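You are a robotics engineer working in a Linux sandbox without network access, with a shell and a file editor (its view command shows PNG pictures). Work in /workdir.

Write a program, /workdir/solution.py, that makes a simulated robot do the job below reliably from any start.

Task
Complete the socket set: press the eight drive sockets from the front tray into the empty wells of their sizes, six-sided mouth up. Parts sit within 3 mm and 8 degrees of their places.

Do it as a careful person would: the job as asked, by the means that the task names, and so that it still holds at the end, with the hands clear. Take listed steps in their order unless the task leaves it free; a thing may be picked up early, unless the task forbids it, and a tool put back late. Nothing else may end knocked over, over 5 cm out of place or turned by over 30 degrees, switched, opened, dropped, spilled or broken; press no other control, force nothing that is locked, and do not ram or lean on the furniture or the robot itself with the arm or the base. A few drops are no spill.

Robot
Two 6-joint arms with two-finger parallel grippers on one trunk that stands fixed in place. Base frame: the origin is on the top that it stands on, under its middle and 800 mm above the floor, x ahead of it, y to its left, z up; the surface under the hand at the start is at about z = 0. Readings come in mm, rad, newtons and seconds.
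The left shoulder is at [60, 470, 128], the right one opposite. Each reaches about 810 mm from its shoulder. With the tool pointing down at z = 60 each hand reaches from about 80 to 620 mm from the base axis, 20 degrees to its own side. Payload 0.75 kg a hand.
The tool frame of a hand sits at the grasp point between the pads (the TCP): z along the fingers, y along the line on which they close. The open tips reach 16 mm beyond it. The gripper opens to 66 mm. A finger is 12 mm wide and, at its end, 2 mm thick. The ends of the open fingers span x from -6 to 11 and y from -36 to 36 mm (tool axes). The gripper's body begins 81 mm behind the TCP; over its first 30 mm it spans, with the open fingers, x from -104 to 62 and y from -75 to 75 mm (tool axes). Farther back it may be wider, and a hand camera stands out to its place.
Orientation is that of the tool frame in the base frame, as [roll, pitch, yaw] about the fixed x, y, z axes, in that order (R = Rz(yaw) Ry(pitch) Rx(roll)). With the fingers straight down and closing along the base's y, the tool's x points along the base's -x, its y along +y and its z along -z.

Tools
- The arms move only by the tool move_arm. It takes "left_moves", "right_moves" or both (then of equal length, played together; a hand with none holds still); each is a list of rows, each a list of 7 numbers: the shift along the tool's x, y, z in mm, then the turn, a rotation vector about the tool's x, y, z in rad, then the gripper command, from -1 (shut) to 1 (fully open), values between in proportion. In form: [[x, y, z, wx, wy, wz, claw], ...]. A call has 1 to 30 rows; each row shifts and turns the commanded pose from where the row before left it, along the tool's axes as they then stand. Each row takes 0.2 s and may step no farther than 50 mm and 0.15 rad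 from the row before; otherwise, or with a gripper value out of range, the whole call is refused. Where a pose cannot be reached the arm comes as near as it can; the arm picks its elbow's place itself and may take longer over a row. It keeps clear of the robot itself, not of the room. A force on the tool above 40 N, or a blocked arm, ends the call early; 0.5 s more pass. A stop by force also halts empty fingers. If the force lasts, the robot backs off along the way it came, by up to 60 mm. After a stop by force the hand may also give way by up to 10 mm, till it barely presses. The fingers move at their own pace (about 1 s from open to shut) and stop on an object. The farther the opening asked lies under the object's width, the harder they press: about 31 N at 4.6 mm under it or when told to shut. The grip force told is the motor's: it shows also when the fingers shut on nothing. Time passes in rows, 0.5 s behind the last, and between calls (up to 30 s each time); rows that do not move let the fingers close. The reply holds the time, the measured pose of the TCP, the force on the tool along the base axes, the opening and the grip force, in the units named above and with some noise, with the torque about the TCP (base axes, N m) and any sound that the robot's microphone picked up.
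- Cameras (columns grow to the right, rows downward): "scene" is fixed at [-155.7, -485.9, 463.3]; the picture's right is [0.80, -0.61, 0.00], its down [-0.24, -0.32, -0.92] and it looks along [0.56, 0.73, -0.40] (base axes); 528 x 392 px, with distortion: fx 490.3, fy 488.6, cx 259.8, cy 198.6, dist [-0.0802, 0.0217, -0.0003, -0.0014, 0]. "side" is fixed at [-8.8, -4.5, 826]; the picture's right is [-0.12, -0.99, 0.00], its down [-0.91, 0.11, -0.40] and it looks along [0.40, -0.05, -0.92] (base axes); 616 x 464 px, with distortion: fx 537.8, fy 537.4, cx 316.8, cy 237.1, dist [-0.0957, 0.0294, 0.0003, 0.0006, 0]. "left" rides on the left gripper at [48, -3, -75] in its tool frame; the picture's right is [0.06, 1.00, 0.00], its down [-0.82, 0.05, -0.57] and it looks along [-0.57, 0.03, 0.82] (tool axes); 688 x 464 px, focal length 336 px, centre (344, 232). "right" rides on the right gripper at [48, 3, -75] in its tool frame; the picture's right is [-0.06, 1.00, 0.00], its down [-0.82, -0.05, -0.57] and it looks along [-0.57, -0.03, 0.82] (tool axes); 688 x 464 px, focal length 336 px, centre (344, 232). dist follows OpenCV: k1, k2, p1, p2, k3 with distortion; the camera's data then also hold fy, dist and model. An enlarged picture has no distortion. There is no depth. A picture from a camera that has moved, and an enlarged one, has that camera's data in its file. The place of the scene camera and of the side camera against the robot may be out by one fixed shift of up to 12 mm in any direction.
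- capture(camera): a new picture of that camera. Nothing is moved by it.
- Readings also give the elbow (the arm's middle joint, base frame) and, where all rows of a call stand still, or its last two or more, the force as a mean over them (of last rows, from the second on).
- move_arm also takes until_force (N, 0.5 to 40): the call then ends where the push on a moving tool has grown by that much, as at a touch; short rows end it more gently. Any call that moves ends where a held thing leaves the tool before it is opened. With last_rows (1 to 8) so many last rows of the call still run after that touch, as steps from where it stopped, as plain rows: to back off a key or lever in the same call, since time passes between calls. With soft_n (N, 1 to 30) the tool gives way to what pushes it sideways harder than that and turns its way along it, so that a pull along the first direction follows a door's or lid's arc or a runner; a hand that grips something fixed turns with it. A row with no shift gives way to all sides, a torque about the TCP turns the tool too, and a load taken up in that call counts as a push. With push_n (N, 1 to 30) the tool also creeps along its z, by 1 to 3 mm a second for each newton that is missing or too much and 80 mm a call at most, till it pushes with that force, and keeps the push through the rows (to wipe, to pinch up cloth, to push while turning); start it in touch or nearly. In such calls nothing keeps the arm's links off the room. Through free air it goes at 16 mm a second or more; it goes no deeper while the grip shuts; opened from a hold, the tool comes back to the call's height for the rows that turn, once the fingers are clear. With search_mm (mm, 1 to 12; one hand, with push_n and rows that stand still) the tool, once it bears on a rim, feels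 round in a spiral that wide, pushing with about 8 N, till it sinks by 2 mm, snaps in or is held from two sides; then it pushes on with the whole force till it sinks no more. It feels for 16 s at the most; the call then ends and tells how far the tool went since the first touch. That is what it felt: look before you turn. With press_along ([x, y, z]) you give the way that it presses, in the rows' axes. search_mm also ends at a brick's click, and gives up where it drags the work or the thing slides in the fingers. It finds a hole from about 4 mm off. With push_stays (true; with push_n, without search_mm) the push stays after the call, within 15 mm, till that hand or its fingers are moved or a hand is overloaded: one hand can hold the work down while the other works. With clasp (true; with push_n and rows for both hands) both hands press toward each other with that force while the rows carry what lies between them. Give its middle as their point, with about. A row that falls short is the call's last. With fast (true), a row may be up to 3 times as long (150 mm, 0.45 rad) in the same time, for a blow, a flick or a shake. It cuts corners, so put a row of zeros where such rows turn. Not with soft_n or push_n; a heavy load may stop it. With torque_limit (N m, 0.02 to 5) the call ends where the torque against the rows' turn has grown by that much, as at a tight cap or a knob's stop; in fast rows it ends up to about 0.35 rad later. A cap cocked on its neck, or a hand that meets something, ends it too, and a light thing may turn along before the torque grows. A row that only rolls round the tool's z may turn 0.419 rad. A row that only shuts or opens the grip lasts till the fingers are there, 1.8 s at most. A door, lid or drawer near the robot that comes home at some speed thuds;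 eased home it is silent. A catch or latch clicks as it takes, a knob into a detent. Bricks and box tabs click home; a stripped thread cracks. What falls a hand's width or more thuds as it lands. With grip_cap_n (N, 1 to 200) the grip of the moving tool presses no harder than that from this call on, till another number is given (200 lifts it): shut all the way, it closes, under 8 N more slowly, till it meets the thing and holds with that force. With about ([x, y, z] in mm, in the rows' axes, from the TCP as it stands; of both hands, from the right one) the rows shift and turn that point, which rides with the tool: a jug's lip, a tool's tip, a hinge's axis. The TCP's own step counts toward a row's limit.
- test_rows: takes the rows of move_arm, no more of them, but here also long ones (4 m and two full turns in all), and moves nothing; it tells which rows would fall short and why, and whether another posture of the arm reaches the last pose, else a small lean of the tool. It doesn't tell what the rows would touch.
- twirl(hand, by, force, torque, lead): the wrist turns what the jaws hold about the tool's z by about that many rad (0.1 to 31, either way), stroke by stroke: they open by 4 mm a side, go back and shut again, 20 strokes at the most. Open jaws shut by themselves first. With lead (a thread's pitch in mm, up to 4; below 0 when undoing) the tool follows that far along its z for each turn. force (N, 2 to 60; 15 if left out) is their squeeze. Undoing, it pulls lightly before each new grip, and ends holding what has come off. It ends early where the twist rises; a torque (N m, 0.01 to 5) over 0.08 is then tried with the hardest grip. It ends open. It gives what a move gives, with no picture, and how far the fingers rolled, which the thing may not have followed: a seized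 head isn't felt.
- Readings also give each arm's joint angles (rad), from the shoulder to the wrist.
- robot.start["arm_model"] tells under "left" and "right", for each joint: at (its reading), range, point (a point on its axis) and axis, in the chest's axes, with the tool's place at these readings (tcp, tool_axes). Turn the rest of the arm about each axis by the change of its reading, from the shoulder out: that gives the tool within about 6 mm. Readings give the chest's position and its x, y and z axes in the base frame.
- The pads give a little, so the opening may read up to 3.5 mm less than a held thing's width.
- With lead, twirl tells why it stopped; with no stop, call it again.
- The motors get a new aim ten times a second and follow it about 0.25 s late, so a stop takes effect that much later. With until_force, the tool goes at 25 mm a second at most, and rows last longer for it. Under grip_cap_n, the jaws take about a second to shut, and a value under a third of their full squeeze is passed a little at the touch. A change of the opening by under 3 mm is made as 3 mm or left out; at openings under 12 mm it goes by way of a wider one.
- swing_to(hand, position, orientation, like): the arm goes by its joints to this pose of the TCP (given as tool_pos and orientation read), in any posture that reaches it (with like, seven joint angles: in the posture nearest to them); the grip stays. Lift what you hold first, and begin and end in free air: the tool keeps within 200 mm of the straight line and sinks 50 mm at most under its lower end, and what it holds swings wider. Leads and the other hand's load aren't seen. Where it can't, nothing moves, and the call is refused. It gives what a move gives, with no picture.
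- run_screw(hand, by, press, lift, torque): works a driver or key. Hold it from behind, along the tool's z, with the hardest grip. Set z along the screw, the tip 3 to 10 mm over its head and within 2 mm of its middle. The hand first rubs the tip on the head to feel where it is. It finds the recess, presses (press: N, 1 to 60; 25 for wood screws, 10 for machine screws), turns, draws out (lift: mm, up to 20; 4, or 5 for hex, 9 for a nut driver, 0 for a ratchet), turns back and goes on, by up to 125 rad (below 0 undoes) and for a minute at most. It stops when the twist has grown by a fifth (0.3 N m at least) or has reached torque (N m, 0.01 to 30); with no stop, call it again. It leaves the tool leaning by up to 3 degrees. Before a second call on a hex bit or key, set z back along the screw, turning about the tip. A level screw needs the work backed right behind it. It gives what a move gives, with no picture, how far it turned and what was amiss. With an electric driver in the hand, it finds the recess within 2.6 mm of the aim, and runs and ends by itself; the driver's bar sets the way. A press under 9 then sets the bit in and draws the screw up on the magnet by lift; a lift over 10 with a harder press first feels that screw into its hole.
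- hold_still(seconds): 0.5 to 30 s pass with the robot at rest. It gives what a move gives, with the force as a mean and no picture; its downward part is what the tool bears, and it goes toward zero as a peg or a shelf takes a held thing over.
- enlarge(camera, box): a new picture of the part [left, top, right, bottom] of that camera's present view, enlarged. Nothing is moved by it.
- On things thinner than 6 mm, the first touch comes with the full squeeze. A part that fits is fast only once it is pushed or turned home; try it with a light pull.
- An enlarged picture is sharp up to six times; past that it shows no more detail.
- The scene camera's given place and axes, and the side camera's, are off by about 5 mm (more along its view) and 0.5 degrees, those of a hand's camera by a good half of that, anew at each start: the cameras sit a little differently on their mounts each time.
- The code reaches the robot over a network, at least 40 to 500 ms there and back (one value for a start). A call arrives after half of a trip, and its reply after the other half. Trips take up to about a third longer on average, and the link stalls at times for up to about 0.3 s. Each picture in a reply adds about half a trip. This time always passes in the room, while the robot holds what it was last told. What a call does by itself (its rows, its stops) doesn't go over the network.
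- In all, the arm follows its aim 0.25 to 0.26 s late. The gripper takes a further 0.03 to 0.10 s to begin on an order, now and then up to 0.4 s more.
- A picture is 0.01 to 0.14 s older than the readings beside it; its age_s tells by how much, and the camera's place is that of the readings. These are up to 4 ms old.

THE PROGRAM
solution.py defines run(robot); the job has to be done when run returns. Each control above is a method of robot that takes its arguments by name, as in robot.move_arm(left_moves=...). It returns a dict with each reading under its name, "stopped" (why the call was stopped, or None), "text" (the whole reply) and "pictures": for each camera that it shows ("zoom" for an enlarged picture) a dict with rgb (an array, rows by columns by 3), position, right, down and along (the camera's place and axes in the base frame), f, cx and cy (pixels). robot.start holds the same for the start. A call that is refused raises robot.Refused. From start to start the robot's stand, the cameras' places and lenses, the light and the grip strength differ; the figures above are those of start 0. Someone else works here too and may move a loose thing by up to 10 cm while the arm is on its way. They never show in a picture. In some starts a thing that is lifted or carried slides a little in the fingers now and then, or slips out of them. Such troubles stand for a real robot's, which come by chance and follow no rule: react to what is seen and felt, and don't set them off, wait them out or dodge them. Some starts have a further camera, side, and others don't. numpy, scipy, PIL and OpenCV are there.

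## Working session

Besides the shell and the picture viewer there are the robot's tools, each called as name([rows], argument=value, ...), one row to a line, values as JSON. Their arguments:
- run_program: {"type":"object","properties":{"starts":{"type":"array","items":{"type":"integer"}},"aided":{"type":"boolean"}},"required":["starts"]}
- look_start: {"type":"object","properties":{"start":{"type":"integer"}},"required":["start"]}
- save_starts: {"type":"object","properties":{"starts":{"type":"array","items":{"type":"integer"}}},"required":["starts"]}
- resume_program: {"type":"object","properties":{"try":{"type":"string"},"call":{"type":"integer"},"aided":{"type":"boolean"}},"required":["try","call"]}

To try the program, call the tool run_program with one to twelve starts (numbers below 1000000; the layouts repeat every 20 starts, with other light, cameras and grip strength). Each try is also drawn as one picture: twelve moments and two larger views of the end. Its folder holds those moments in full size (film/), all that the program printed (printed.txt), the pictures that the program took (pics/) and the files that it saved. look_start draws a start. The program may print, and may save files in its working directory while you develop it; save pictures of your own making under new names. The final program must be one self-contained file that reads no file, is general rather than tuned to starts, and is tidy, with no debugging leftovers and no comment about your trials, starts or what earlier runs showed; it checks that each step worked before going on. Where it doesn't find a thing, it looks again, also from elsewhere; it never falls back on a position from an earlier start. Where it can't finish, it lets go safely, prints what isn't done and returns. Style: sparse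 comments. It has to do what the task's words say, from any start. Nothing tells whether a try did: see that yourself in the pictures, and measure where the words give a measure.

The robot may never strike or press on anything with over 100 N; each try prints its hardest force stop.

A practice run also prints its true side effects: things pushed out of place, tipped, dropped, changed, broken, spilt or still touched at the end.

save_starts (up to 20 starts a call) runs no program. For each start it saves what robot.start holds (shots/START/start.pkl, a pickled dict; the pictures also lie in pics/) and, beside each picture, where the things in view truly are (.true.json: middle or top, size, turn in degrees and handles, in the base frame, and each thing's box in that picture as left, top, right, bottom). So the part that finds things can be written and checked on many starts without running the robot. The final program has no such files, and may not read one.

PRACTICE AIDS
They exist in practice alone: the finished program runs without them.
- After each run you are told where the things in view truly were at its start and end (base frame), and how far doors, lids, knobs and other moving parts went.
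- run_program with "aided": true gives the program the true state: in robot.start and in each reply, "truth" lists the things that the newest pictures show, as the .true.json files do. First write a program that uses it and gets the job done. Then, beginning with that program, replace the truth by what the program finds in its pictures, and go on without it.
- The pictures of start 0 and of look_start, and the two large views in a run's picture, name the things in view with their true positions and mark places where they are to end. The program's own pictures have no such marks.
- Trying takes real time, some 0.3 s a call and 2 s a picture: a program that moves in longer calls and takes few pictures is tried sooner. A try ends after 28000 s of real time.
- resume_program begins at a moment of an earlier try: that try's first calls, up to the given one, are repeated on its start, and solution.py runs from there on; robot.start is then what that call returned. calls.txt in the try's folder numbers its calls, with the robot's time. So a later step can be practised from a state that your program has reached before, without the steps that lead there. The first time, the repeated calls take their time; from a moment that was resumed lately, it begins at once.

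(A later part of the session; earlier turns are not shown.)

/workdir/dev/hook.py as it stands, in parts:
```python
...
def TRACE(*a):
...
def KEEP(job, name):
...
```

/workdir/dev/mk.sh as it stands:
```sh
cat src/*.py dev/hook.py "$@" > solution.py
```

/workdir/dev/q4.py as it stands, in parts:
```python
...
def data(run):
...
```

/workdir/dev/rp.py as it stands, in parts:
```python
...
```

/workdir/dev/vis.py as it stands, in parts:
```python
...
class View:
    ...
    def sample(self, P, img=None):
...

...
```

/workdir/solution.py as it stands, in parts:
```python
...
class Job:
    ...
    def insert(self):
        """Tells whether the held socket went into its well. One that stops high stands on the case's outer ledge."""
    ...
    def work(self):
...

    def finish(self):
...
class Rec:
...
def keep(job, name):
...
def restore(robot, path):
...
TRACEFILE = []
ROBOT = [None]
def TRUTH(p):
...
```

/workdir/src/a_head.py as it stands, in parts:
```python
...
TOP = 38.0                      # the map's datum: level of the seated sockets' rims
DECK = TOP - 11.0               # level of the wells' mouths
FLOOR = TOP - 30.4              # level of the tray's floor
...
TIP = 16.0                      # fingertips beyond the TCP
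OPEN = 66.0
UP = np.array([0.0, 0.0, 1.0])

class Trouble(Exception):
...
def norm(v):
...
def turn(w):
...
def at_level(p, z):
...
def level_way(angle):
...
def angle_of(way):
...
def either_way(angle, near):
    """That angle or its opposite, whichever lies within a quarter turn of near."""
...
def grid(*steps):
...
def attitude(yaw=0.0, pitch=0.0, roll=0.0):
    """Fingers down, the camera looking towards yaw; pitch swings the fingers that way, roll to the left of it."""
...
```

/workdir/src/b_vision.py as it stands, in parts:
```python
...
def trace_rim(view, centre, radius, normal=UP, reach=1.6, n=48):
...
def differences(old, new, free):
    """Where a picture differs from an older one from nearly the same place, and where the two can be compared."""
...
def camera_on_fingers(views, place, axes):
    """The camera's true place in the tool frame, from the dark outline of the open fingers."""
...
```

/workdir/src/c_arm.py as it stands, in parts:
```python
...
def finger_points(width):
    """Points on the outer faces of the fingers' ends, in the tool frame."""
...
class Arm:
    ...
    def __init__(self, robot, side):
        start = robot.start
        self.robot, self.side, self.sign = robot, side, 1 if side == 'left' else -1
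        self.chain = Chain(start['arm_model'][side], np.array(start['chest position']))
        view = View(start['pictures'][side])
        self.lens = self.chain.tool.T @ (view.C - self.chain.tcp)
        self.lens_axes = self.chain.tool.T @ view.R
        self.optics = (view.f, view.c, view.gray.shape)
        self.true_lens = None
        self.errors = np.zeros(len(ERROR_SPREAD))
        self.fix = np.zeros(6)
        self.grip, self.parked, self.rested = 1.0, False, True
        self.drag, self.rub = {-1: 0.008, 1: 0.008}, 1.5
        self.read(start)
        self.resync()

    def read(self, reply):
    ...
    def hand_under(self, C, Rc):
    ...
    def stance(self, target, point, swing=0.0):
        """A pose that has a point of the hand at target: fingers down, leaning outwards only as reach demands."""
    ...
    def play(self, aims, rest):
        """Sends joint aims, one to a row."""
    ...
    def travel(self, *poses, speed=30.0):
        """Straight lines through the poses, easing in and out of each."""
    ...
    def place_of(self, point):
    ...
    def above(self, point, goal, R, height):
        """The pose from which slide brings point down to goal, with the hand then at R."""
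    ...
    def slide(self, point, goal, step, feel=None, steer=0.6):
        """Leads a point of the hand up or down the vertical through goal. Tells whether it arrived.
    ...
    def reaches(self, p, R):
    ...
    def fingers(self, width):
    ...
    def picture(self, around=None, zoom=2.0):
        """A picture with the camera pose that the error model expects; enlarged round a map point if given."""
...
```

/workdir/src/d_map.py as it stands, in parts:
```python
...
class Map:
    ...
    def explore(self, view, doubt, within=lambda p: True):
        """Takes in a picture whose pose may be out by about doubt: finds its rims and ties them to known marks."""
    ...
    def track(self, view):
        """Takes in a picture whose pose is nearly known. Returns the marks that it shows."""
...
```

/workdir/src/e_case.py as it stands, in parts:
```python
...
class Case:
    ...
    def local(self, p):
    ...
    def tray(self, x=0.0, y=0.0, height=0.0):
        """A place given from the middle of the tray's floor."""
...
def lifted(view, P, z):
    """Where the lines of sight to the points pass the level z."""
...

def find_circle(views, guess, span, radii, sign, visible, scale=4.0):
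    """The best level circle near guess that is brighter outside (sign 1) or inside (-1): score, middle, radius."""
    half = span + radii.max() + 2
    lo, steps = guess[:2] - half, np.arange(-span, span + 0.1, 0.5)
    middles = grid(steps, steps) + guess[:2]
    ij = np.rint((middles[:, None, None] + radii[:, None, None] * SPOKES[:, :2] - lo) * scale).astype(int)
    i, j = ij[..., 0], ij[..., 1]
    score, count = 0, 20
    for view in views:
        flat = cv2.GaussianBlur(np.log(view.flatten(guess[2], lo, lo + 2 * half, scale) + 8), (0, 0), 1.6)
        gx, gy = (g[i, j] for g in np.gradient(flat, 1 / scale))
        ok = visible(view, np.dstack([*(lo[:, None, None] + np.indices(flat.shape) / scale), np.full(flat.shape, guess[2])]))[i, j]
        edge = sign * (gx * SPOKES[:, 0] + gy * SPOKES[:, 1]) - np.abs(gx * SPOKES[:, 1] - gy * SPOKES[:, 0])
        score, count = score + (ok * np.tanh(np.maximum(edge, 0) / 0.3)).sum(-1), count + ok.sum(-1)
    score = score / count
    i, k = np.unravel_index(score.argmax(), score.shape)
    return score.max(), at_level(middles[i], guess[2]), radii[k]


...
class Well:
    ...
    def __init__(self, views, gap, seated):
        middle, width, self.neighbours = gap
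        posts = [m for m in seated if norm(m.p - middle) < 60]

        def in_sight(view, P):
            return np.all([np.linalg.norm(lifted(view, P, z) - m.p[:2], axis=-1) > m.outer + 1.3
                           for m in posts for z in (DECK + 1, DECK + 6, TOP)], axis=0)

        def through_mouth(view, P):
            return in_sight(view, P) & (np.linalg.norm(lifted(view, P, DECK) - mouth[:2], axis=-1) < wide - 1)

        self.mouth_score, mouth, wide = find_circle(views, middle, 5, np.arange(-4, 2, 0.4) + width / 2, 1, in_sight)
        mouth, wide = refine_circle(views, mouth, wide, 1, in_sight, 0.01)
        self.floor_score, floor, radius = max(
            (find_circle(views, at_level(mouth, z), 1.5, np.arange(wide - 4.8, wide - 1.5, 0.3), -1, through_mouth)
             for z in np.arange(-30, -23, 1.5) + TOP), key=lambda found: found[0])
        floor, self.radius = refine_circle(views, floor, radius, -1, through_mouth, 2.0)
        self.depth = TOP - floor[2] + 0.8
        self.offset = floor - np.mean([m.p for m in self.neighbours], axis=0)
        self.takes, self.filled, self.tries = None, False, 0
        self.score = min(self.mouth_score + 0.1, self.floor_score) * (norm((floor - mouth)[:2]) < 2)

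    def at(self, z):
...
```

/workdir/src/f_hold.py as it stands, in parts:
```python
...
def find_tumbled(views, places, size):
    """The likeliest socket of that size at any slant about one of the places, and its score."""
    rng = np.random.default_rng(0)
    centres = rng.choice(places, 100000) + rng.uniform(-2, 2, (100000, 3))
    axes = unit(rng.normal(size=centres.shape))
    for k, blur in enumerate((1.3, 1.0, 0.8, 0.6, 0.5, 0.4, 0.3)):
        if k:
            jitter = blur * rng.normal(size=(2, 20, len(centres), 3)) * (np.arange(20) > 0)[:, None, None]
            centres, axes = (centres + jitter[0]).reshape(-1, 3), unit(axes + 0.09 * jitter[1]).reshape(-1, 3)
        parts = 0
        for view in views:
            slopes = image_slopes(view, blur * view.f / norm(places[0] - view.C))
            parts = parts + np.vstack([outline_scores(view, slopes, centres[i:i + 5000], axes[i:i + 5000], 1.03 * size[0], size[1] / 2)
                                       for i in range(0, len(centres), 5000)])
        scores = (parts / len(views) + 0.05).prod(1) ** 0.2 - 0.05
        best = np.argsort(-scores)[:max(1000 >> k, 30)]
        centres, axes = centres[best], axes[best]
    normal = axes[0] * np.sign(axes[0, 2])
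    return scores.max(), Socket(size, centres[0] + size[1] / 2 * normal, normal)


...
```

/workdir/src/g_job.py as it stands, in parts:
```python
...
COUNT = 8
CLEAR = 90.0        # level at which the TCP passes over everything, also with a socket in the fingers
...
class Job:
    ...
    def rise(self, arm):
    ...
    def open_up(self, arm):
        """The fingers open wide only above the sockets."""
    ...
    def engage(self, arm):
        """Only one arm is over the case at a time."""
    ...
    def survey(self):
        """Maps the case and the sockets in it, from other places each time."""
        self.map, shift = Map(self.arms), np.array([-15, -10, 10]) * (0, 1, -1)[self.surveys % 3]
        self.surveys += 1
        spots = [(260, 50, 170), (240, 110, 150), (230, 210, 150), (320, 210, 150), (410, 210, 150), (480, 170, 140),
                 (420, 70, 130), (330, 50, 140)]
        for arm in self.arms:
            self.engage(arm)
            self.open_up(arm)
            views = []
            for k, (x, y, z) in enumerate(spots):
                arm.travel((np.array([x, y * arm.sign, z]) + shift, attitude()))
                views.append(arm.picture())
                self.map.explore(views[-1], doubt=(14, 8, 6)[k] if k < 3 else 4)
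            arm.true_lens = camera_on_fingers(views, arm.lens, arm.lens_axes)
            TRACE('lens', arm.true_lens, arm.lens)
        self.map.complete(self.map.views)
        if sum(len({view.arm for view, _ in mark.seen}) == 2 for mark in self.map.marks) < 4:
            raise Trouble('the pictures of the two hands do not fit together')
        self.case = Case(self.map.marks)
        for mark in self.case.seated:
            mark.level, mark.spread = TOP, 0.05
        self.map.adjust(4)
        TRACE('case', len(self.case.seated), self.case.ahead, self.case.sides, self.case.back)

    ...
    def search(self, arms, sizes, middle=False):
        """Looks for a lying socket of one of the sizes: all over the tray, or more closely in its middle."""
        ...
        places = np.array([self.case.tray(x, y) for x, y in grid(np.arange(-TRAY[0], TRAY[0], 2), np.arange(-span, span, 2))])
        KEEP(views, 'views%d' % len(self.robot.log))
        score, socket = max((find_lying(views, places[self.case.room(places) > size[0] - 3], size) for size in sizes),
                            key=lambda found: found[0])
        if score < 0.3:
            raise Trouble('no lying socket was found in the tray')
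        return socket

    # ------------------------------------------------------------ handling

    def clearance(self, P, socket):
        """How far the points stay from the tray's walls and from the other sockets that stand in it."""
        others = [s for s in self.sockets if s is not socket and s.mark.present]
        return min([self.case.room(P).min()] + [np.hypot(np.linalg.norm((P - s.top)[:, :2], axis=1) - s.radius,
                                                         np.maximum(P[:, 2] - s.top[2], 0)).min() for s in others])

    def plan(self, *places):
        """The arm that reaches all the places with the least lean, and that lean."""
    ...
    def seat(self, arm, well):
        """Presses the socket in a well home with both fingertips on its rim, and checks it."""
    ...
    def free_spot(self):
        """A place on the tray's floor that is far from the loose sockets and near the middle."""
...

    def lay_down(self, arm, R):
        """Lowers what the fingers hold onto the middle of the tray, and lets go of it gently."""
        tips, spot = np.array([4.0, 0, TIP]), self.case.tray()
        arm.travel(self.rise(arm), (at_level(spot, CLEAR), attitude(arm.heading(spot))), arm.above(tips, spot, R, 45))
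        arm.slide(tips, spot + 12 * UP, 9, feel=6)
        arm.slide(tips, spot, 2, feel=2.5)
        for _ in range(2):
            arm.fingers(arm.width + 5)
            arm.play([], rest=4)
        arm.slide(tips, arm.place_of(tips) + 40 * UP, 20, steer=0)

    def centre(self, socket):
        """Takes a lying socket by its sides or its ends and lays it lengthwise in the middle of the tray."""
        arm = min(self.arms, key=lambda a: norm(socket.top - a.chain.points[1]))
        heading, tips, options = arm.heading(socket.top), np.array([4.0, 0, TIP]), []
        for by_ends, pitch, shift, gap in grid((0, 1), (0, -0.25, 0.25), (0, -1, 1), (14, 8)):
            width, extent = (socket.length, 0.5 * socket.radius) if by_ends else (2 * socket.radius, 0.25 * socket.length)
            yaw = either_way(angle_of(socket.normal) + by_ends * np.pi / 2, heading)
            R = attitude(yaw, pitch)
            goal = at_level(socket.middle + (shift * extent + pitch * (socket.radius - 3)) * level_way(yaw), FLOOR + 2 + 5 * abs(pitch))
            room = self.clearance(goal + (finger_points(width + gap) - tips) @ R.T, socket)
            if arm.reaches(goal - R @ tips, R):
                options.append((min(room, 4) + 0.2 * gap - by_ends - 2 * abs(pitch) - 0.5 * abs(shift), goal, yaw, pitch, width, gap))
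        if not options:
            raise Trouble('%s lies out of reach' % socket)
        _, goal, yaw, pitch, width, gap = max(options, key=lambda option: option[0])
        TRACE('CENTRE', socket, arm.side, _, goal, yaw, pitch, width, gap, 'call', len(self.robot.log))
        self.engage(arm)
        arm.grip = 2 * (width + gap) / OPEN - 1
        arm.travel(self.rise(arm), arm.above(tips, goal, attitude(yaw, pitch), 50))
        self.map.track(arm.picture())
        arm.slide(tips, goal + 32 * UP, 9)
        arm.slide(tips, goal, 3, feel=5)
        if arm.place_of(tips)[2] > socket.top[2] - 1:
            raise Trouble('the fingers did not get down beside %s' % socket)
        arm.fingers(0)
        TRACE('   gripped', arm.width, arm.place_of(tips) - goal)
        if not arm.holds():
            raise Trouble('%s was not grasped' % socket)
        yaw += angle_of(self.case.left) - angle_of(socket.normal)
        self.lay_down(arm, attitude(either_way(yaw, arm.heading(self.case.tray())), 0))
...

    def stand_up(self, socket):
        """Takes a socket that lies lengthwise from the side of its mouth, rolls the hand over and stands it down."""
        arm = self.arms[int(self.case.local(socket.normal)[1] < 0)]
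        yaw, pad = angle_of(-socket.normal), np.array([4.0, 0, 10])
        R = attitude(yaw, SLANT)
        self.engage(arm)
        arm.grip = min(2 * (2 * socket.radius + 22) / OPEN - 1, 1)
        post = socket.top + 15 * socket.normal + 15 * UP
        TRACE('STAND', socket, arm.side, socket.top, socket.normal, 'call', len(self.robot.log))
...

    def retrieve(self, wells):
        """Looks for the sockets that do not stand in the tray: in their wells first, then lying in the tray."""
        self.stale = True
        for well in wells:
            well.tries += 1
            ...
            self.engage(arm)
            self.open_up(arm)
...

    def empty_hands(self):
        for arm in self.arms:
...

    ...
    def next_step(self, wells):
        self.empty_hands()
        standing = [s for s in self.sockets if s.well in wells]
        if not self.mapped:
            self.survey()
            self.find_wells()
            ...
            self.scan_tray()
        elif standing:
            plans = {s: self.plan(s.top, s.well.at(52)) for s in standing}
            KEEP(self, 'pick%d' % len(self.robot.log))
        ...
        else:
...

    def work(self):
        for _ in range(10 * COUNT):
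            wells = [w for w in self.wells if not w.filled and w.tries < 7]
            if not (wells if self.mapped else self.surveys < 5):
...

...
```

```bash
cd /workdir && head -3 runs/039_start20/calls.txt; tail -3 runs/039_start20/calls.txt; tail -1 runs/038_start25/calls.txt; tail -1 runs/041_start24/calls.txt; python - <<'E'
def sub(path, a, b, n=1):
    s = open(path).read(); assert s.count(a) == n, (path, a, s.count(a)); open(path, 'w').write(s.replace(a, b))
G = 'src/g_job.py'
sub('src/a_head.py', '''OPEN = 66.0
''', '''TIPS = np.array([4.0, 0, TIP])  # the point between them, in the tool frame
OPEN = 66.0
''')
sub('src/c_arm.py', "        self.true_lens = None\n", "        self.true_lens, self.views = None, []\n")
sub('src/e_case.py', '''def find_circle(''', '''def distances(P, posts):
    """How far each point stays from upright sockets, given by the middles and the radii of their rims."""
    return np.min([np.hypot(np.maximum(np.linalg.norm((P - top)[:, :2], axis=1) - radius, 0), np.maximum(P[:, 2] - top[2], 0))
                   for top, radius in posts] + [np.full(len(P), np.inf)], axis=0)


def find_circle(''')
sub('src/e_case.py', "        self.takes, self.filled, self.tries = None, False, 0\n", "        self.takes, self.filled, self.sought, self.tries = None, False, False, 0\n")
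sub(G, '''            views = []
            for k, (x, y, z) in enumerate(spots):
                arm.travel((np.array([x, y * arm.sign, z]) + shift, attitude()))
                views.append(arm.picture())
                self.map.explore(views[-1], doubt=(14, 8, 6)[k] if k < 3 else 4)
            arm.true_lens = camera_on_fingers(views, arm.lens, arm.lens_axes)
''', '''            arm.views = []
            for k, (x, y, z) in enumerate(spots):
                arm.travel((np.array([x, y * arm.sign, z]) + shift, attitude()))
                arm.views.append(arm.picture())
                self.map.explore(arm.views[-1], doubt=(14, 8, 6)[k] if k < 3 else 4)
            arm.true_lens = camera_on_fingers(arm.views, arm.lens, arm.lens_axes)
''')
sub(G, '''    # ------------------------------------------------------------ handling
''', '''    def posts(self):
        return [(m.p, m.outer) for m in self.case.seated] + [(w.at(TOP), w.takes[0]) for w in self.wells if w.filled]

    def changes(self):
        """Takes the survey's pictures anew. Returns the places that a fallen socket may have, and how much each has changed."""
        case = self.case
        places = case.tray(70) + grid(np.arange(-180, 201, 4.0), np.arange(-292, 293, 4.0), np.arange(0, 49, 4.0))
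        buried = (np.abs(case.local(places - case.tray(70))) < [155, 250]).all(1) & (places[:, 2] < DECK)
        places = places[~buried & (case.room(places) < -2) & (distances(places, self.posts()) > 4)]
        filled = [w for w in self.wells if w.filled]
        total, count = 0, 0.7
        for arm in sorted(self.arms, key=lambda a: a.parked):
            self.engage(arm)
            self.open_up(arm)
            usual = np.percentile([view.gray for view in arm.views], 75, axis=0)
            free = (usual > 0.35 * np.percentile(usual, 75)).astype(float)      # not hidden by the fingers
            for old in arm.views:
                arm.travel(arm.hand_under(old.C, old.R))
                new = arm.picture()
                self.map.track(new)
                telling = np.linalg.norm(places - new.C, axis=1) < 280
                for z in (DECK, TOP):
                    crossing = lifted(new, places, z)
                    for well in filled:
                        telling &= np.linalg.norm(crossing - well.at(z)[:2], axis=1) > well.takes[0] + 4
                change, weight = (telling * np.nan_to_num(new.sample(places, image)) for image in differences(old, new, free))
                total, count = total + change, count + weight
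        return places, total / count

    def find_stray(self, sizes):
        """Looks closely where the pictures have changed. Returns a socket that has fallen outside the tray, if any."""
        places, votes = self.changes()
        left, found = votes.copy(), (0.42, None)
        for _ in range(4):
            spot = places[left.argmax()]
            if left.max() < 0.42 or found[0] > 0.55:
                break
            near = np.linalg.norm((places - spot)[:, :2], axis=1) < 30
            cloud, views = places[near & (votes > 0.7 * left.max())], []
            TRACE('CHANGE', spot, left.max(), len(cloud), 'call', len(self.robot.log))
            left[near] = 0
            arm = min(self.arms, key=lambda a: norm(spot - a.chain.points[1]))
            self.engage(arm)
            for swing in (-1.2, 0, 1.2):
                arm.travel(arm.stance(at_level(spot, TOP), np.array([-15, 0, 75.0]), swing))
                views.append(arm.picture(cloud.mean(0), 2.0))
                self.map.track(views[-1])
            found = max([found] + [find_tumbled(views, cloud, size) for size in sizes], key=lambda f: f[0])
        return found[1]

    # ------------------------------------------------------------ handling
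''')
sub(G, '''        others = [s for s in self.sockets if s is not socket and s.mark.present]
        return min([self.case.room(P).min()] + [np.hypot(np.linalg.norm((P - s.top)[:, :2], axis=1) - s.radius,
                                                         np.maximum(P[:, 2] - s.top[2], 0)).min() for s in others])
''', '''        others = [(s.top, s.radius) for s in self.sockets if s is not socket and s.mark.present]
        return min(self.case.room(P).min(), distances(P, others).min())
''')
s = open(G).read()
a, b = s.index("    def lay_down("), s.index("    def stand_up(")
s = s[:a] + '''    def lay_down(self, arm, R):
        """Lowers what the fingers hold onto a free place of the tray, and lets go of it gently."""
        spot = self.free_spot()
        arm.travel(self.rise(arm), (at_level(spot, CLEAR), attitude(arm.heading(spot))), arm.above(TIPS, spot, R, 50))
        arm.slide(TIPS, spot + 24 * UP, 9, feel=6)
        arm.slide(TIPS, spot, 2.5, feel=2.5)
        for _ in range(2):
            arm.fingers(arm.width + 5)
            arm.play([], rest=4)
        arm.slide(TIPS, arm.place_of(TIPS) + 40 * UP, 20, steer=0)

    def take(self, arm, socket, goal, R, width, gap, level):
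        """Grips a fallen socket from above and lays it lengthwise in the tray. The fingertips must get below level."""
        TRACE('TAKE', socket, arm.side, goal, R[:, 1], R[:, 2], width, gap, 'call', len(self.robot.log))
        self.engage(arm)
        arm.grip = 2 * (width + gap) / OPEN - 1
        arm.travel(self.rise(arm), arm.above(TIPS, goal, R, 50))
        self.map.track(arm.picture())
        arm.slide(TIPS, goal + 32 * UP, 9)
        arm.slide(TIPS, goal, 3, feel=4.5)
        if arm.place_of(TIPS)[2] > level:
            raise Trouble('the fingers did not get down beside %s' % socket)
        arm.fingers(0)
        TRACE('   gripped', arm.width, arm.place_of(TIPS) - goal)
        if not 2 * socket.radius - 4 < arm.width < max(width, socket.length) + 4:
            arm.fingers(width + gap)
            raise Trouble('%s was not grasped' % socket)
        yaw = angle_of(-R[:, 0]) + angle_of(self.case.left) - angle_of(socket.normal)
        self.lay_down(arm, attitude(either_way(yaw, arm.heading(self.free_spot()))))

    def fetch(self, socket, tries):
        """Brings a socket that has fallen outside back to the tray, by another grasp at each try."""
        arm, lean = self.plan(socket.top + 10 * UP, self.free_spot())
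        if not arm:
            raise Trouble('%s lies out of reach' % socket)
        posts, options, whim = self.posts(), [], np.random.default_rng(tries)
        for swing, shift, gap in grid(np.arange(-16, 17) * 0.1, (0, 0.15, 0.3, -0.15), (14, 8)):
            R = attitude(arm.heading(socket.top), lean) @ turn([0, 0, swing])
            endwise, sidewise = abs(R[:, 1] @ socket.normal), norm(np.cross(R[:, 1], socket.normal))
            width = socket.length * endwise + 2 * socket.radius * sidewise
            goal = socket.middle + shift * socket.length * socket.normal * (endwise < 0.5) + 5 * R[:, 2]
            room = distances(goal + (finger_points(width + gap) - TIPS) @ R.T, posts).min()
            merit = (2 * min(room, 3) + 0.2 * gap + 0.6 * min(goal[2], TOP + 4) - 15 * min(endwise, sidewise) - 2 * endwise
                     - 4 * abs(shift) - 0.3 * abs(swing))
            options.append((merit + whim.normal() * np.clip(tries - 2, 0, 2), goal, R, width, gap))
        _, goal, R, width, gap = max(options, key=lambda option: option[0])
        self.take(arm, socket, goal, R, width, gap, goal[2] + 3.5)

    def centre(self, socket):
        """Brings a socket that lies in the tray to the middle of it. Returns the arm that did it."""
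        arm = min(self.arms, key=lambda a: norm(socket.top - a.chain.points[1]))
        heading, options = arm.heading(socket.top), []
        for by_ends, pitch, shift, gap in grid((0, 1), (0, -0.25, 0.25), (0, -1, 1), (14, 8)):
            width, extent = (socket.length, 0.5 * socket.radius) if by_ends else (2 * socket.radius, 0.25 * socket.length)
            yaw = either_way(angle_of(socket.normal) + by_ends * np.pi / 2, heading)
            R = attitude(yaw, pitch)
            goal = at_level(socket.middle + (shift * extent + pitch * (socket.radius - 3)) * level_way(yaw), FLOOR + 2 + 5 * abs(pitch))
            room = self.clearance(goal + (finger_points(width + gap) - TIPS) @ R.T, socket)
            if arm.reaches(goal - R @ TIPS, R):
                options.append((min(room, 4) + 0.2 * gap - by_ends - 2 * abs(pitch) - 0.5 * abs(shift), goal, R, width, gap))
        if not options:
            raise Trouble('%s lies out of reach' % socket)
        self.take(arm, socket, *max(options, key=lambda option: option[0])[1:], socket.top[2] - 1)
        return arm

''' + s[b:]
a, b = s.index("    def retrieve("), s.index("    def empty_hands(")
s = s[:a] + '''    def look_around(self, wells):
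        """Looks for the sockets that do not stand in the tray: in their wells first, then all over the case."""
        for well in wells:
            well.tries += 1
            arm = min(self.arms, key=lambda a: norm(well.at(0) - a.chain.points[1]))
            self.engage(arm)
            self.open_up(arm)
            arm.travel(self.rise(arm), arm.stance(well.at(TOP), np.array([4.0, 0, 60])))
            view = arm.picture(well.at(TOP), 2.0)
            self.map.track(view)
            rims = (trace_rim(view, well.at(TOP + h), well.takes[0], reach=2.2) for h in (0, 4, 8, 12))
            if any(rim and rim.cover > 0.6 and rim.both > 0.3 and abs(rim.outer - well.takes[0]) < 0.7 for rim in rims):
                return self.seat(arm, well)
        stray = self.find_stray([w.takes for w in wells])
        for well in wells:
            well.sought = not stray
        if stray:
            self.stale = True
            self.fetch(stray, max(w.tries for w in wells))

    def retrieve(self, wells):
        """Stands up a socket that lies in the tray."""
        self.stale = True
        for well in wells:
            well.tries, well.sought = well.tries + 1, False
        socket = self.search(self.arms, [w.takes for w in wells])
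        for _ in range(2):
            socket = self.search([self.centre(socket)], [socket.size], middle=True)
            if (np.abs(self.case.local(socket.middle - self.case.tray())) < 22).all() and abs(self.case.local(socket.normal)[1]) > 0.95:
                return self.stand_up(socket)

''' + s[b:]
open(G, 'w').write(s)
sub(G, '''        standing = [s for s in self.sockets if s.well in wells]
''', '''        standing = [s for s in self.sockets if s.well in wells]
        lost = [w for w in wells if not w.sought and all(s.well is not w for s in standing)]
''')
sub(G, '''        elif standing:
''', '''        elif lost:
            KEEP(self, 'around%d' % len(self.robot.log))
            self.look_around(lost)
        elif standing:
''')
sub(G, "w.tries < 7", "w.tries < 10")
sub(G, "range(10 * COUNT)", "range(12 * COUNT)")
sub('src/f_hold.py', "    normal = axes[0] * np.sign(axes[0, 2])\n", "    normal = axes[0] * np.sign(axes[0, 2])\n    TRACE('   tumbled', size.round(1), centres[0], normal, 'score %.2f' % scores.max())\n")
E
grep -n "tips" src/*.py | cut -c1-150
```

```text
1 3.8 s move_arm
2 6.3 s move_arm
3 7.1 s move_arm
419 681.8 s move_arm
420 682.0 s capture
421 682.9 s enlarge
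415 831.8 s enlarge
418 661.3 s enlarge
src/a_head.py:22:TIP = 16.0                      # fingertips beyond the TCP
src/g_job.py:323:        """Presses the socket in a well home with both fingertips on its rim, and checks it."""
src/g_job.py:325:        tips = np.array([4 + 5 * min(lean / 0.15, 1), 0, TIP])
src/g_job.py:326:        arm.slide(tips, at_level(arm.place_of(tips), TOP + 20), 24, steer=0)
src/g_job.py:329:            arm.slide(tips, well.at(TOP + 4), 6, feel=5)
src/g_job.py:330:            arm.slide(tips, well.at(TOP - 5), 3, feel=force, steer=0.3)
src/g_job.py:331:            level = arm.place_of(tips)[2]
src/g_job.py:332:            arm.slide(tips, at_level(arm.place_of(tips), TOP + 22), 26, steer=0)
src/g_job.py:391:        """Grips a fallen socket from above and lays it lengthwise in the tray. The fingertips must get below level."""
```

```bash
cd /workdir && cat > dev/e7.py <<'E'
def regain(robot, run, name='dropped', steps=None, source=None):
    TRACEFILE.append(open('trace.txt', 'w'))
    robot = ROBOT[0] = Rec(robot)
    job = restore(robot, '/workdir/runs/%s/%s.job' % (run, name))
    first = pickle.load(open('/workdir/runs/%s/drops.pkl' % (source or run), 'rb'))['first']
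    for v, d in zip(job.map.views, first):
        v.gray, v.cache = d['gray'].astype(np.float32), {}
    for arm in job.arms:
        arm.views = [v for v in job.map.views[:16] if v.arm is arm]
    if name == 'dropped':
        for w in job.wells: w.sought, w.tries = False, 0
        job.stale = True
    global KEEP
    KEEP = lambda job, name: None if isinstance(job, list) or name[:4] == 'pick' else keep(job, name)
    # practice has many strays at once: tries count only for the one in hand
    around = job.look_around
    class J(Job):
        pass
    def look_around(self, wells, _f=Job.look_around):
        before = [w.tries for w in wells]
        try:
            _f(self, wells); FAILS[0] = 0
        except Trouble:
            FAILS[0] += 1; raise
        finally:
            for w, t in zip(wells, before): w.tries = 1 + FAILS[0]
    Job.look_around = look_around
    def find_stray(self, sizes, _f=Job.find_stray):
        s = _f(self, sizes)
        TRACE('STRAY', s, s and (s.middle, s.normal, TRUTH(s.middle)))
        return s
    Job.find_stray = find_stray
    try:
        job.work()
    finally:
        job.finish()
FAILS = [0]
E
echo "def run(robot): regain(robot, '039_start20')" > dev/e8.py && sh dev/mk.sh dev/e7.py dev/e8.py && python -c "
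import ast; ast.parse(open('solution.py').read())" && python - <<'E'
import sys; sys.path.insert(0, '/workdir/dev')
from q4 import *
import cProfile
D = data('039_start20'); t, c, vs = D['close'][2]
t0 = time.time(); s, so = find_tumbled(vs[:3], c + grid(*[np.arange(-12, 13, 4.)] * 3), np.array([11.25, 30])); print(s, time.time() - t0)
E
```

```text
   tumbled [11.2 30. ] [488.57 -51.21  41.91] [ 0.02 -0.02  1.  ] score 0.66
0.6558319874478334 2.5192668437957764
```

resume_program(try="039_start20", call=421, aided=true)

```text
start 20: the program ran to its end; ended at 6191 s after 2441 calls; force stops 0; side effects: none; picture: runs/042_start20/film.png
truly, at the start (base frame, mm): three-eighths drive socket middle [311.0, 108.0, 23.0], turned -90.0 degrees; three-eighths drive socket middle [310.0, -64.0, 23.0], turned -90.0 degrees; three-eighths drive socket middle [310.0, 22.0, 23.0], turned 83.0 degrees; three-eighths drive socket middle [329.0, 151.0, 21.0], turned 83.0 degrees; three-eighths drive socket middle [310.0, -150.0, 21.0], turned 78.0 degrees; three-eighths drive socket middle [328.0, -21.0, 21.0], turned 87.0 degrees; quarter drive socket middle [329.0, 65.0, 20.0], turned 80.0 degrees; quarter drive socket middle [320.0, -116.0, 20.0], turned -9.0 degrees; small ratchet reversing lever middle [401.0, 144.0, 36.0], turned to -24.0 degrees (shut -24.0, open 24.0); small ratchet release button middle [402.0, 163.0, 36.0], slid to -0.0 (shut 0.0, open 2.0); nylon pouch middle [433.0, -106.0, 28.0]; small ratchet middle [402.0, 102.0, 30.0], turned -90.0 degrees; quarter drive socket middle [342.0, -218.0, 26.0], turned 153.0 degrees; quarter drive socket middle [309.0, -218.0, 26.0], turned -12.0 degrees; quarter drive socket middle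 [307.0, 220.0, 26.0], turned -105.0 degrees; quarter drive socket middle [360.0, -218.0, 26.0], turned 87.0 degrees
truly, at the end (base frame, mm): three-eighths drive socket middle [286.0, -2.0, 23.0], turned -2.0 degrees; three-eighths drive socket middle [508.0, 96.0, 23.0], turned 160.0 degrees; three-eighths drive socket middle [354.0, -44.0, 19.0], turned -87.0 degrees; three-eighths drive socket middle [326.0, 23.0, 18.0], turned -4.0 degrees; three-eighths drive socket middle [507.0, -154.0, 35.0], turned 35.0 degrees; three-eighths drive socket middle [428.0, 141.0, 36.0], turned -97.0 degrees; quarter drive socket middle [325.0, -218.0, 26.0], turned -32.0 degrees; quarter drive socket middle [278.0, 220.0, 26.0], turned 10.0 degrees; flange nut middle [310.0, 282.0, 23.0], turned -90.0 degrees; wide stud washer middle [310.0, 282.0, 19.0], turned -90.0 degrees; steel parts dish middle [320.0, -430.0, 21.0], turned -90.0 degrees; quarter drive socket middle [294.0, -218.0, 26.0], turned 159.0 degrees; quarter drive socket middle [279.0, -218.0, 26.0], turned -173.0 degrees; quarter drive socket middle [309.0, -218.0, 26.0], turned -12.0 degrees; quarter drive socket middle [264.0, -218.0, 26.0], turned -21.0 degrees; quarter drive socket middle [292.0, 220.0, 26.0], turned 36.0 degrees
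truly, parts that move: small ratchet reversing lever turns from -24 (shut) to 24 (open) degrees: -24 at the start, -24 to -24 on the way, -24 at the end; small ratchet release button slides from 0 (shut) to 2 (open) mm: -0 at the start, -0 to -0 on the way, -0 at the end; large ratchet release button slides from 0 (shut) to 2 (open) mm: -0 at the start, -0 to -0 on the way, -0 at the end; large ratchet reversing lever turns from -24 (shut) to 24 (open) degrees: -24 at the start, -24 to -24 on the way, -24 at the end
the fingers did not get down beside the socket of 28 x 30 mm
the fingers did not get down beside the socket of 28 x 30 mm
the fingers did not get down beside the socket of 28 x 30 mm
the fingers did not get down beside the socket of 18 x 27 mm
the fingers did not get down beside the socket of 18 x 27 mm
the fingers did not get down beside the socket of 18 x 27 mm
the fingers did not get down beside the socket of 18 x 27 mm
the fingers did not get down beside the socket of 18 x 27 mm
the fingers did not get down beside the socket of 18 x 27 mm
the fingers did not get down beside the socket of 18 x 27 mm
the fingers did not get down beside the socket of 18 x 27 mm
the fingers did not get down beside the socket of 18 x 27 mm
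the fingers did not get down beside the socket of 18 x 27 mm
the fingers did not get down beside the socket of 18 x 27 mm
the fingers did not get down beside the socket of 18 x 27 mm
not done: 5 of the 8 sockets are not seated
```

```bash
cd /workdir && grep -v '^      z\|^kept' runs/042_start20/trace.txt | grep '^TAKE\|^STRAY\|^TROUBLE\|^CHANGE\|gripped\|^PICK\|^STAND\|^lying' | cut -c1-230 | head -120
```

```text
CHANGE [502.37  25.83  35.6 ] 0.8482465622808264 371 call 91
STRAY the socket of 28 x 30 mm (array([506.41,  28.22,  34.52]), array([ 0.71, -0.01,  0.7 ]), ([505.0, 30.0, 35.0], 45, 30.0))
TAKE the socket of 28 x 30 mm left [514.16  26.87  36.24] [ 0.19  0.96 -0.2 ] [ 0.25 -0.24 -0.94] 28.73153839382964 14.0 call 101
TROUBLE the fingers did not get down beside the socket of 28 x 30 mm call 118
CHANGE [502.37  25.83  35.6 ] 0.8480101705919163 367 call 210
STRAY the socket of 28 x 30 mm (array([506.03,  28.54,  35.05]), array([ 0.71, -0.  ,  0.71]), ([505.0, 30.0, 35.0], 45, 30.0))
TAKE the socket of 28 x 30 mm left [513.73  27.29  36.83] [ 0.19  0.96 -0.2 ] [ 0.25 -0.24 -0.94] 28.470460879238477 14.0 call 220
TROUBLE the fingers did not get down beside the socket of 28 x 30 mm call 236
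CHANGE [502.37  25.83  35.6 ] 0.8480346434087969 379 call 328
STRAY the socket of 28 x 30 mm (array([505.77,  29.02,  35.07]), array([ 0.72, -0.02,  0.7 ]), ([505.0, 30.0, 35.0], 45, 30.0))
TAKE the socket of 28 x 30 mm left [510.31  27.71  33.56] [ 0.19  0.96 -0.2 ] [ 0.25 -0.24 -0.94] 28.789476618808404 8.0 call 338
TROUBLE the fingers did not get down beside the socket of 28 x 30 mm call 355
CHANGE [502.37  25.83  35.6 ] 0.8478658328477255 364 call 447
STRAY the socket of 28 x 30 mm (array([506.09,  28.71,  34.53]), array([ 0.72, -0.02,  0.69]), ([505.0, 30.0, 35.0], 45, 30.0))
TAKE the socket of 28 x 30 mm left [513.91  27.3   36.18] [ 0.19  0.96 -0.2 ] [ 0.25 -0.24 -0.94] 28.836071875528212 8.0 call 457
   gripped 27.6 [ 1.06 -1.02 -0.53]
CHANGE [434.37 189.83  27.6 ] 0.800349333028602 354 call 580
CHANGE [490.37 -54.17  47.6 ] 0.7565076837059322 296 call 590
STRAY the socket of 22 x 30 mm (array([488.8 , -50.14,  41.55]), array([-0.01, -0.01,  1.  ]), ([488.0, -49.0, 42.0], 0, 24.0))
TAKE the socket of 22 x 30 mm right [489.49 -49.43  41.2 ] [-0.7   0.71  0.  ] [ 0.15  0.15 -0.98] 22.546987500380773 14.0 call 600
   gripped 22.0 [-0.33 -0.4   1.02]
CHANGE [438.37 189.83  27.6 ] 0.7883197309668822 333 call 713
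CHANGE [490.37 109.83  31.6 ] 0.7571932484142658 327 call 723
STRAY the socket of 25 x 30 mm (array([504.86,  96.28,  39.46]), array([-0.22,  0.72,  0.66]), ([504.0, 99.0, 40.0], 47, 27.0))
TAKE the socket of 25 x 30 mm left [503.12 102.59  40.47] [0.96 0.28 0.03] [ 0.05 -0.04 -1.  ] 25.292886442184656 14.0 call 732
   gripped 24.1 [-0.02  1.06 -2.64]
CHANGE [418.37 185.83  27.6 ] 0.7841586360050349 406 call 846
CHANGE [ 514.37 -154.17   31.6 ] 0.7471939270828135 253 call 855
STRAY the socket of 18 x 27 mm (array([ 507.3 , -156.4 ,   35.35]), array([-0.83, -0.44,  0.34]), ([507.0, -155.0, 35.0], 112, 19.0))
TAKE the socket of 18 x 27 mm right [ 500.52 -159.94   33.09] [-0.49  0.87  0.  ] [ 0.  0. -1.] 18.76550860562664 14.0 call 865
TROUBLE the fingers did not get down beside the socket of 18 x 27 mm call 882
CHANGE [438.37 185.83  31.6 ] 0.7806794700031442 352 call 969
CHANGE [ 514.37 -154.17   31.6 ] 0.7492292081973367 262 call 978
STRAY the socket of 18 x 27 mm (array([ 507.3 , -156.17,   35.29]), array([-0.83, -0.43,  0.36]), ([507.0, -154.0, 35.0], 112, 19.0))
TAKE the socket of 18 x 27 mm right [ 510.66 -154.41   28.83] [-0.49  0.87  0.  ] [ 0.  0. -1.] 18.763648730594877 14.0 call 988
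TROUBLE the fingers did not get down beside the socket of 18 x 27 mm call 1002
CHANGE [434.37 189.83  27.6 ] 0.8040515617768024 351 call 1089
CHANGE [ 514.37 -154.17   31.6 ] 0.7442646096596557 262 call 1098
STRAY the socket of 18 x 27 mm (array([ 507.31, -155.97,   34.68]), array([-0.82, -0.44,  0.36]), ([507.0, -154.0, 35.0], 112, 19.0))
TAKE the socket of 18 x 27 mm right [ 507.31 -155.97   29.68] [-0.58  0.82  0.  ] [ 0.  0. -1.] 20.941187326239746 14.0 call 1108
TROUBLE the fingers did not get down beside the socket of 18 x 27 mm call 1121
CHANGE [414.37 185.83  27.6 ] 0.7769471125041705 405 call 1208
STRAY the socket of 19 x 27 mm (array([431.21, 180.44,  37.68]), array([0.96, 0.29, 0.05]), ([430.0, 182.0, 37.0], 92, 21.0))
TAKE the socket of 19 x 27 mm left [435.11 181.61  32.89] [-0.26  0.97  0.  ] [ 0.  0. -1.] 20.32697400911471 14.0 call 1217
   gripped 19.6 [-0.28 -0.5  -1.43]
CHANGE [ 514.37 -154.17   31.6 ] 0.7486683027809756 269 call 1341
STRAY the socket of 18 x 27 mm (array([ 507.38, -155.91,   34.51]), array([-0.83, -0.45,  0.34]), ([507.0, -154.0, 35.0], 112, 19.0))
TAKE the socket of 18 x 27 mm right [ 500.66 -159.54   32.31] [-0.49  0.87  0.  ] [ 0.  0. -1.] 18.4187275116081 14.0 call 1351
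TROUBLE the fingers did not get down beside the socket of 18 x 27 mm call 1365
CHANGE [ 514.37 -154.17   31.6 ] 0.7453301302671783 271 call 1452
STRAY the socket of 18 x 27 mm (array([ 507.35, -155.91,   34.89]), array([-0.82, -0.43,  0.37]), ([507.0, -154.0, 35.0], 112, 19.0))
TAKE the socket of 18 x 27 mm right [ 510.7  -154.15   28.41] [-0.49  0.87  0.  ] [ 0.  0. -1.] 18.706472317795804 14.0 call 1462
TROUBLE the fingers did not get down beside the socket of 18 x 27 mm call 1476
CHANGE [ 514.37 -154.17   31.6 ] 0.7469131208423718 271 call 1563
STRAY the socket of 18 x 27 mm (array([ 507.36, -155.9 ,   34.89]), array([-0.83, -0.43,  0.35]), ([507.0, -154.0, 35.0], 112, 19.0))
TAKE the socket of 18 x 27 mm right [ 507.36 -155.9    29.89] [-0.58  0.82  0.  ] [ 0.  0. -1.] 21.14474417203942 14.0 call 1573
TROUBLE the fingers did not get down beside the socket of 18 x 27 mm call 1587
CHANGE [ 514.37 -154.17   31.6 ] 0.7477952276545544 266 call 1674
STRAY the socket of 18 x 27 mm (array([ 507.31, -156.  ,   35.  ]), array([-0.83, -0.44,  0.35]), ([507.0, -154.0, 35.0], 112, 19.0))
TAKE the socket of 18 x 27 mm right [ 503.94 -157.77   31.4 ] [-0.4   0.91  0.  ] [ 0.  0. -1.] 19.602119565493467 14.0 call 1684
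TROUBLE the fingers did not get down beside the socket of 18 x 27 mm call 1699
CHANGE [ 514.37 -154.17   31.6 ] 0.7431236076523128 268 call 1786
STRAY the socket of 18 x 27 mm (array([ 507.3 , -155.99,   35.17]), array([-0.82, -0.44,  0.35]), ([507.0, -154.0, 35.0], 112, 19.0))
TAKE the socket of 18 x 27 mm right [ 507.3  -155.99   30.17] [-0.49  0.87  0.  ] [ 0.  0. -1.] 18.5275667611449 14.0 call 1796
TROUBLE the fingers did not get down beside the socket of 18 x 27 mm call 1810
CHANGE [ 514.37 -154.17   31.6 ] 0.7500620067313133 275 call 1897
STRAY the socket of 18 x 27 mm (array([ 507.3 , -155.92,   34.72]), array([-0.83, -0.44,  0.35]), ([507.0, -154.0, 35.0], 112, 19.0))
TAKE the socket of 18 x 27 mm right [ 500.57 -159.47   32.59] [-0.49  0.87  0.  ] [ 0.  0. -1.] 18.6563697586602 14.0 call 1907
TROUBLE the fingers did not get down beside the socket of 18 x 27 mm call 1923
CHANGE [ 514.37 -154.17   31.6 ] 0.7510674795576856 266 call 2010
STRAY the socket of 18 x 27 mm (array([ 507.18, -155.8 ,   35.12]), array([-0.83, -0.43,  0.36]), ([507.0, -154.0, 35.0], 112, 19.0))
TAKE the socket of 18 x 27 mm right [ 510.55 -154.06   28.67] [-0.73  0.69  0.  ] [ 0.  0. -1.] 25.452620267505 14.0 call 2020
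TROUBLE the fingers did not get down beside the socket of 18 x 27 mm call 2034
CHANGE [ 514.37 -154.17   31.6 ] 0.7461327808593395 263 call 2121
STRAY the socket of 18 x 27 mm (array([ 507.3 , -155.63,   34.66]), array([-0.84, -0.41,  0.35]), ([507.0, -154.0, 35.0], 112, 19.0))
TAKE the socket of 18 x 27 mm right [ 500.47 -159.     32.5 ] [-0.4   0.91  0.  ] [ 0.  0. -1.] 18.96308670098363 14.0 call 2131
TROUBLE the fingers did not get down beside the socket of 18 x 27 mm call 2146
CHANGE [ 514.37 -154.17   31.6 ] 0.7494343831896291 271 call 2233
STRAY the socket of 18 x 27 mm (array([ 507.24, -155.45,   34.67]), array([-0.83, -0.43,  0.36]), ([507.0, -154.0, 35.0], 112, 19.0))
TAKE the socket of 18 x 27 mm right [ 510.6  -153.69   28.19] [-0.73  0.68  0.  ] [ 0.  0. -1.] 25.313486478594115 14.0 call 2243
TROUBLE the fingers did not get down beside the socket of 18 x 27 mm call 2256
PICK the socket of 11 x 25 mm left lean 0 [294.11 141.72  32.71] call 2276
PICK the socket of 14 x 25 mm right lean 0 [ 324.2  -180.19   32.74] call 2329
PICK the socket of 25 x 30 mm left lean 7 [321.56 -28.93  37.74] call 2385
```

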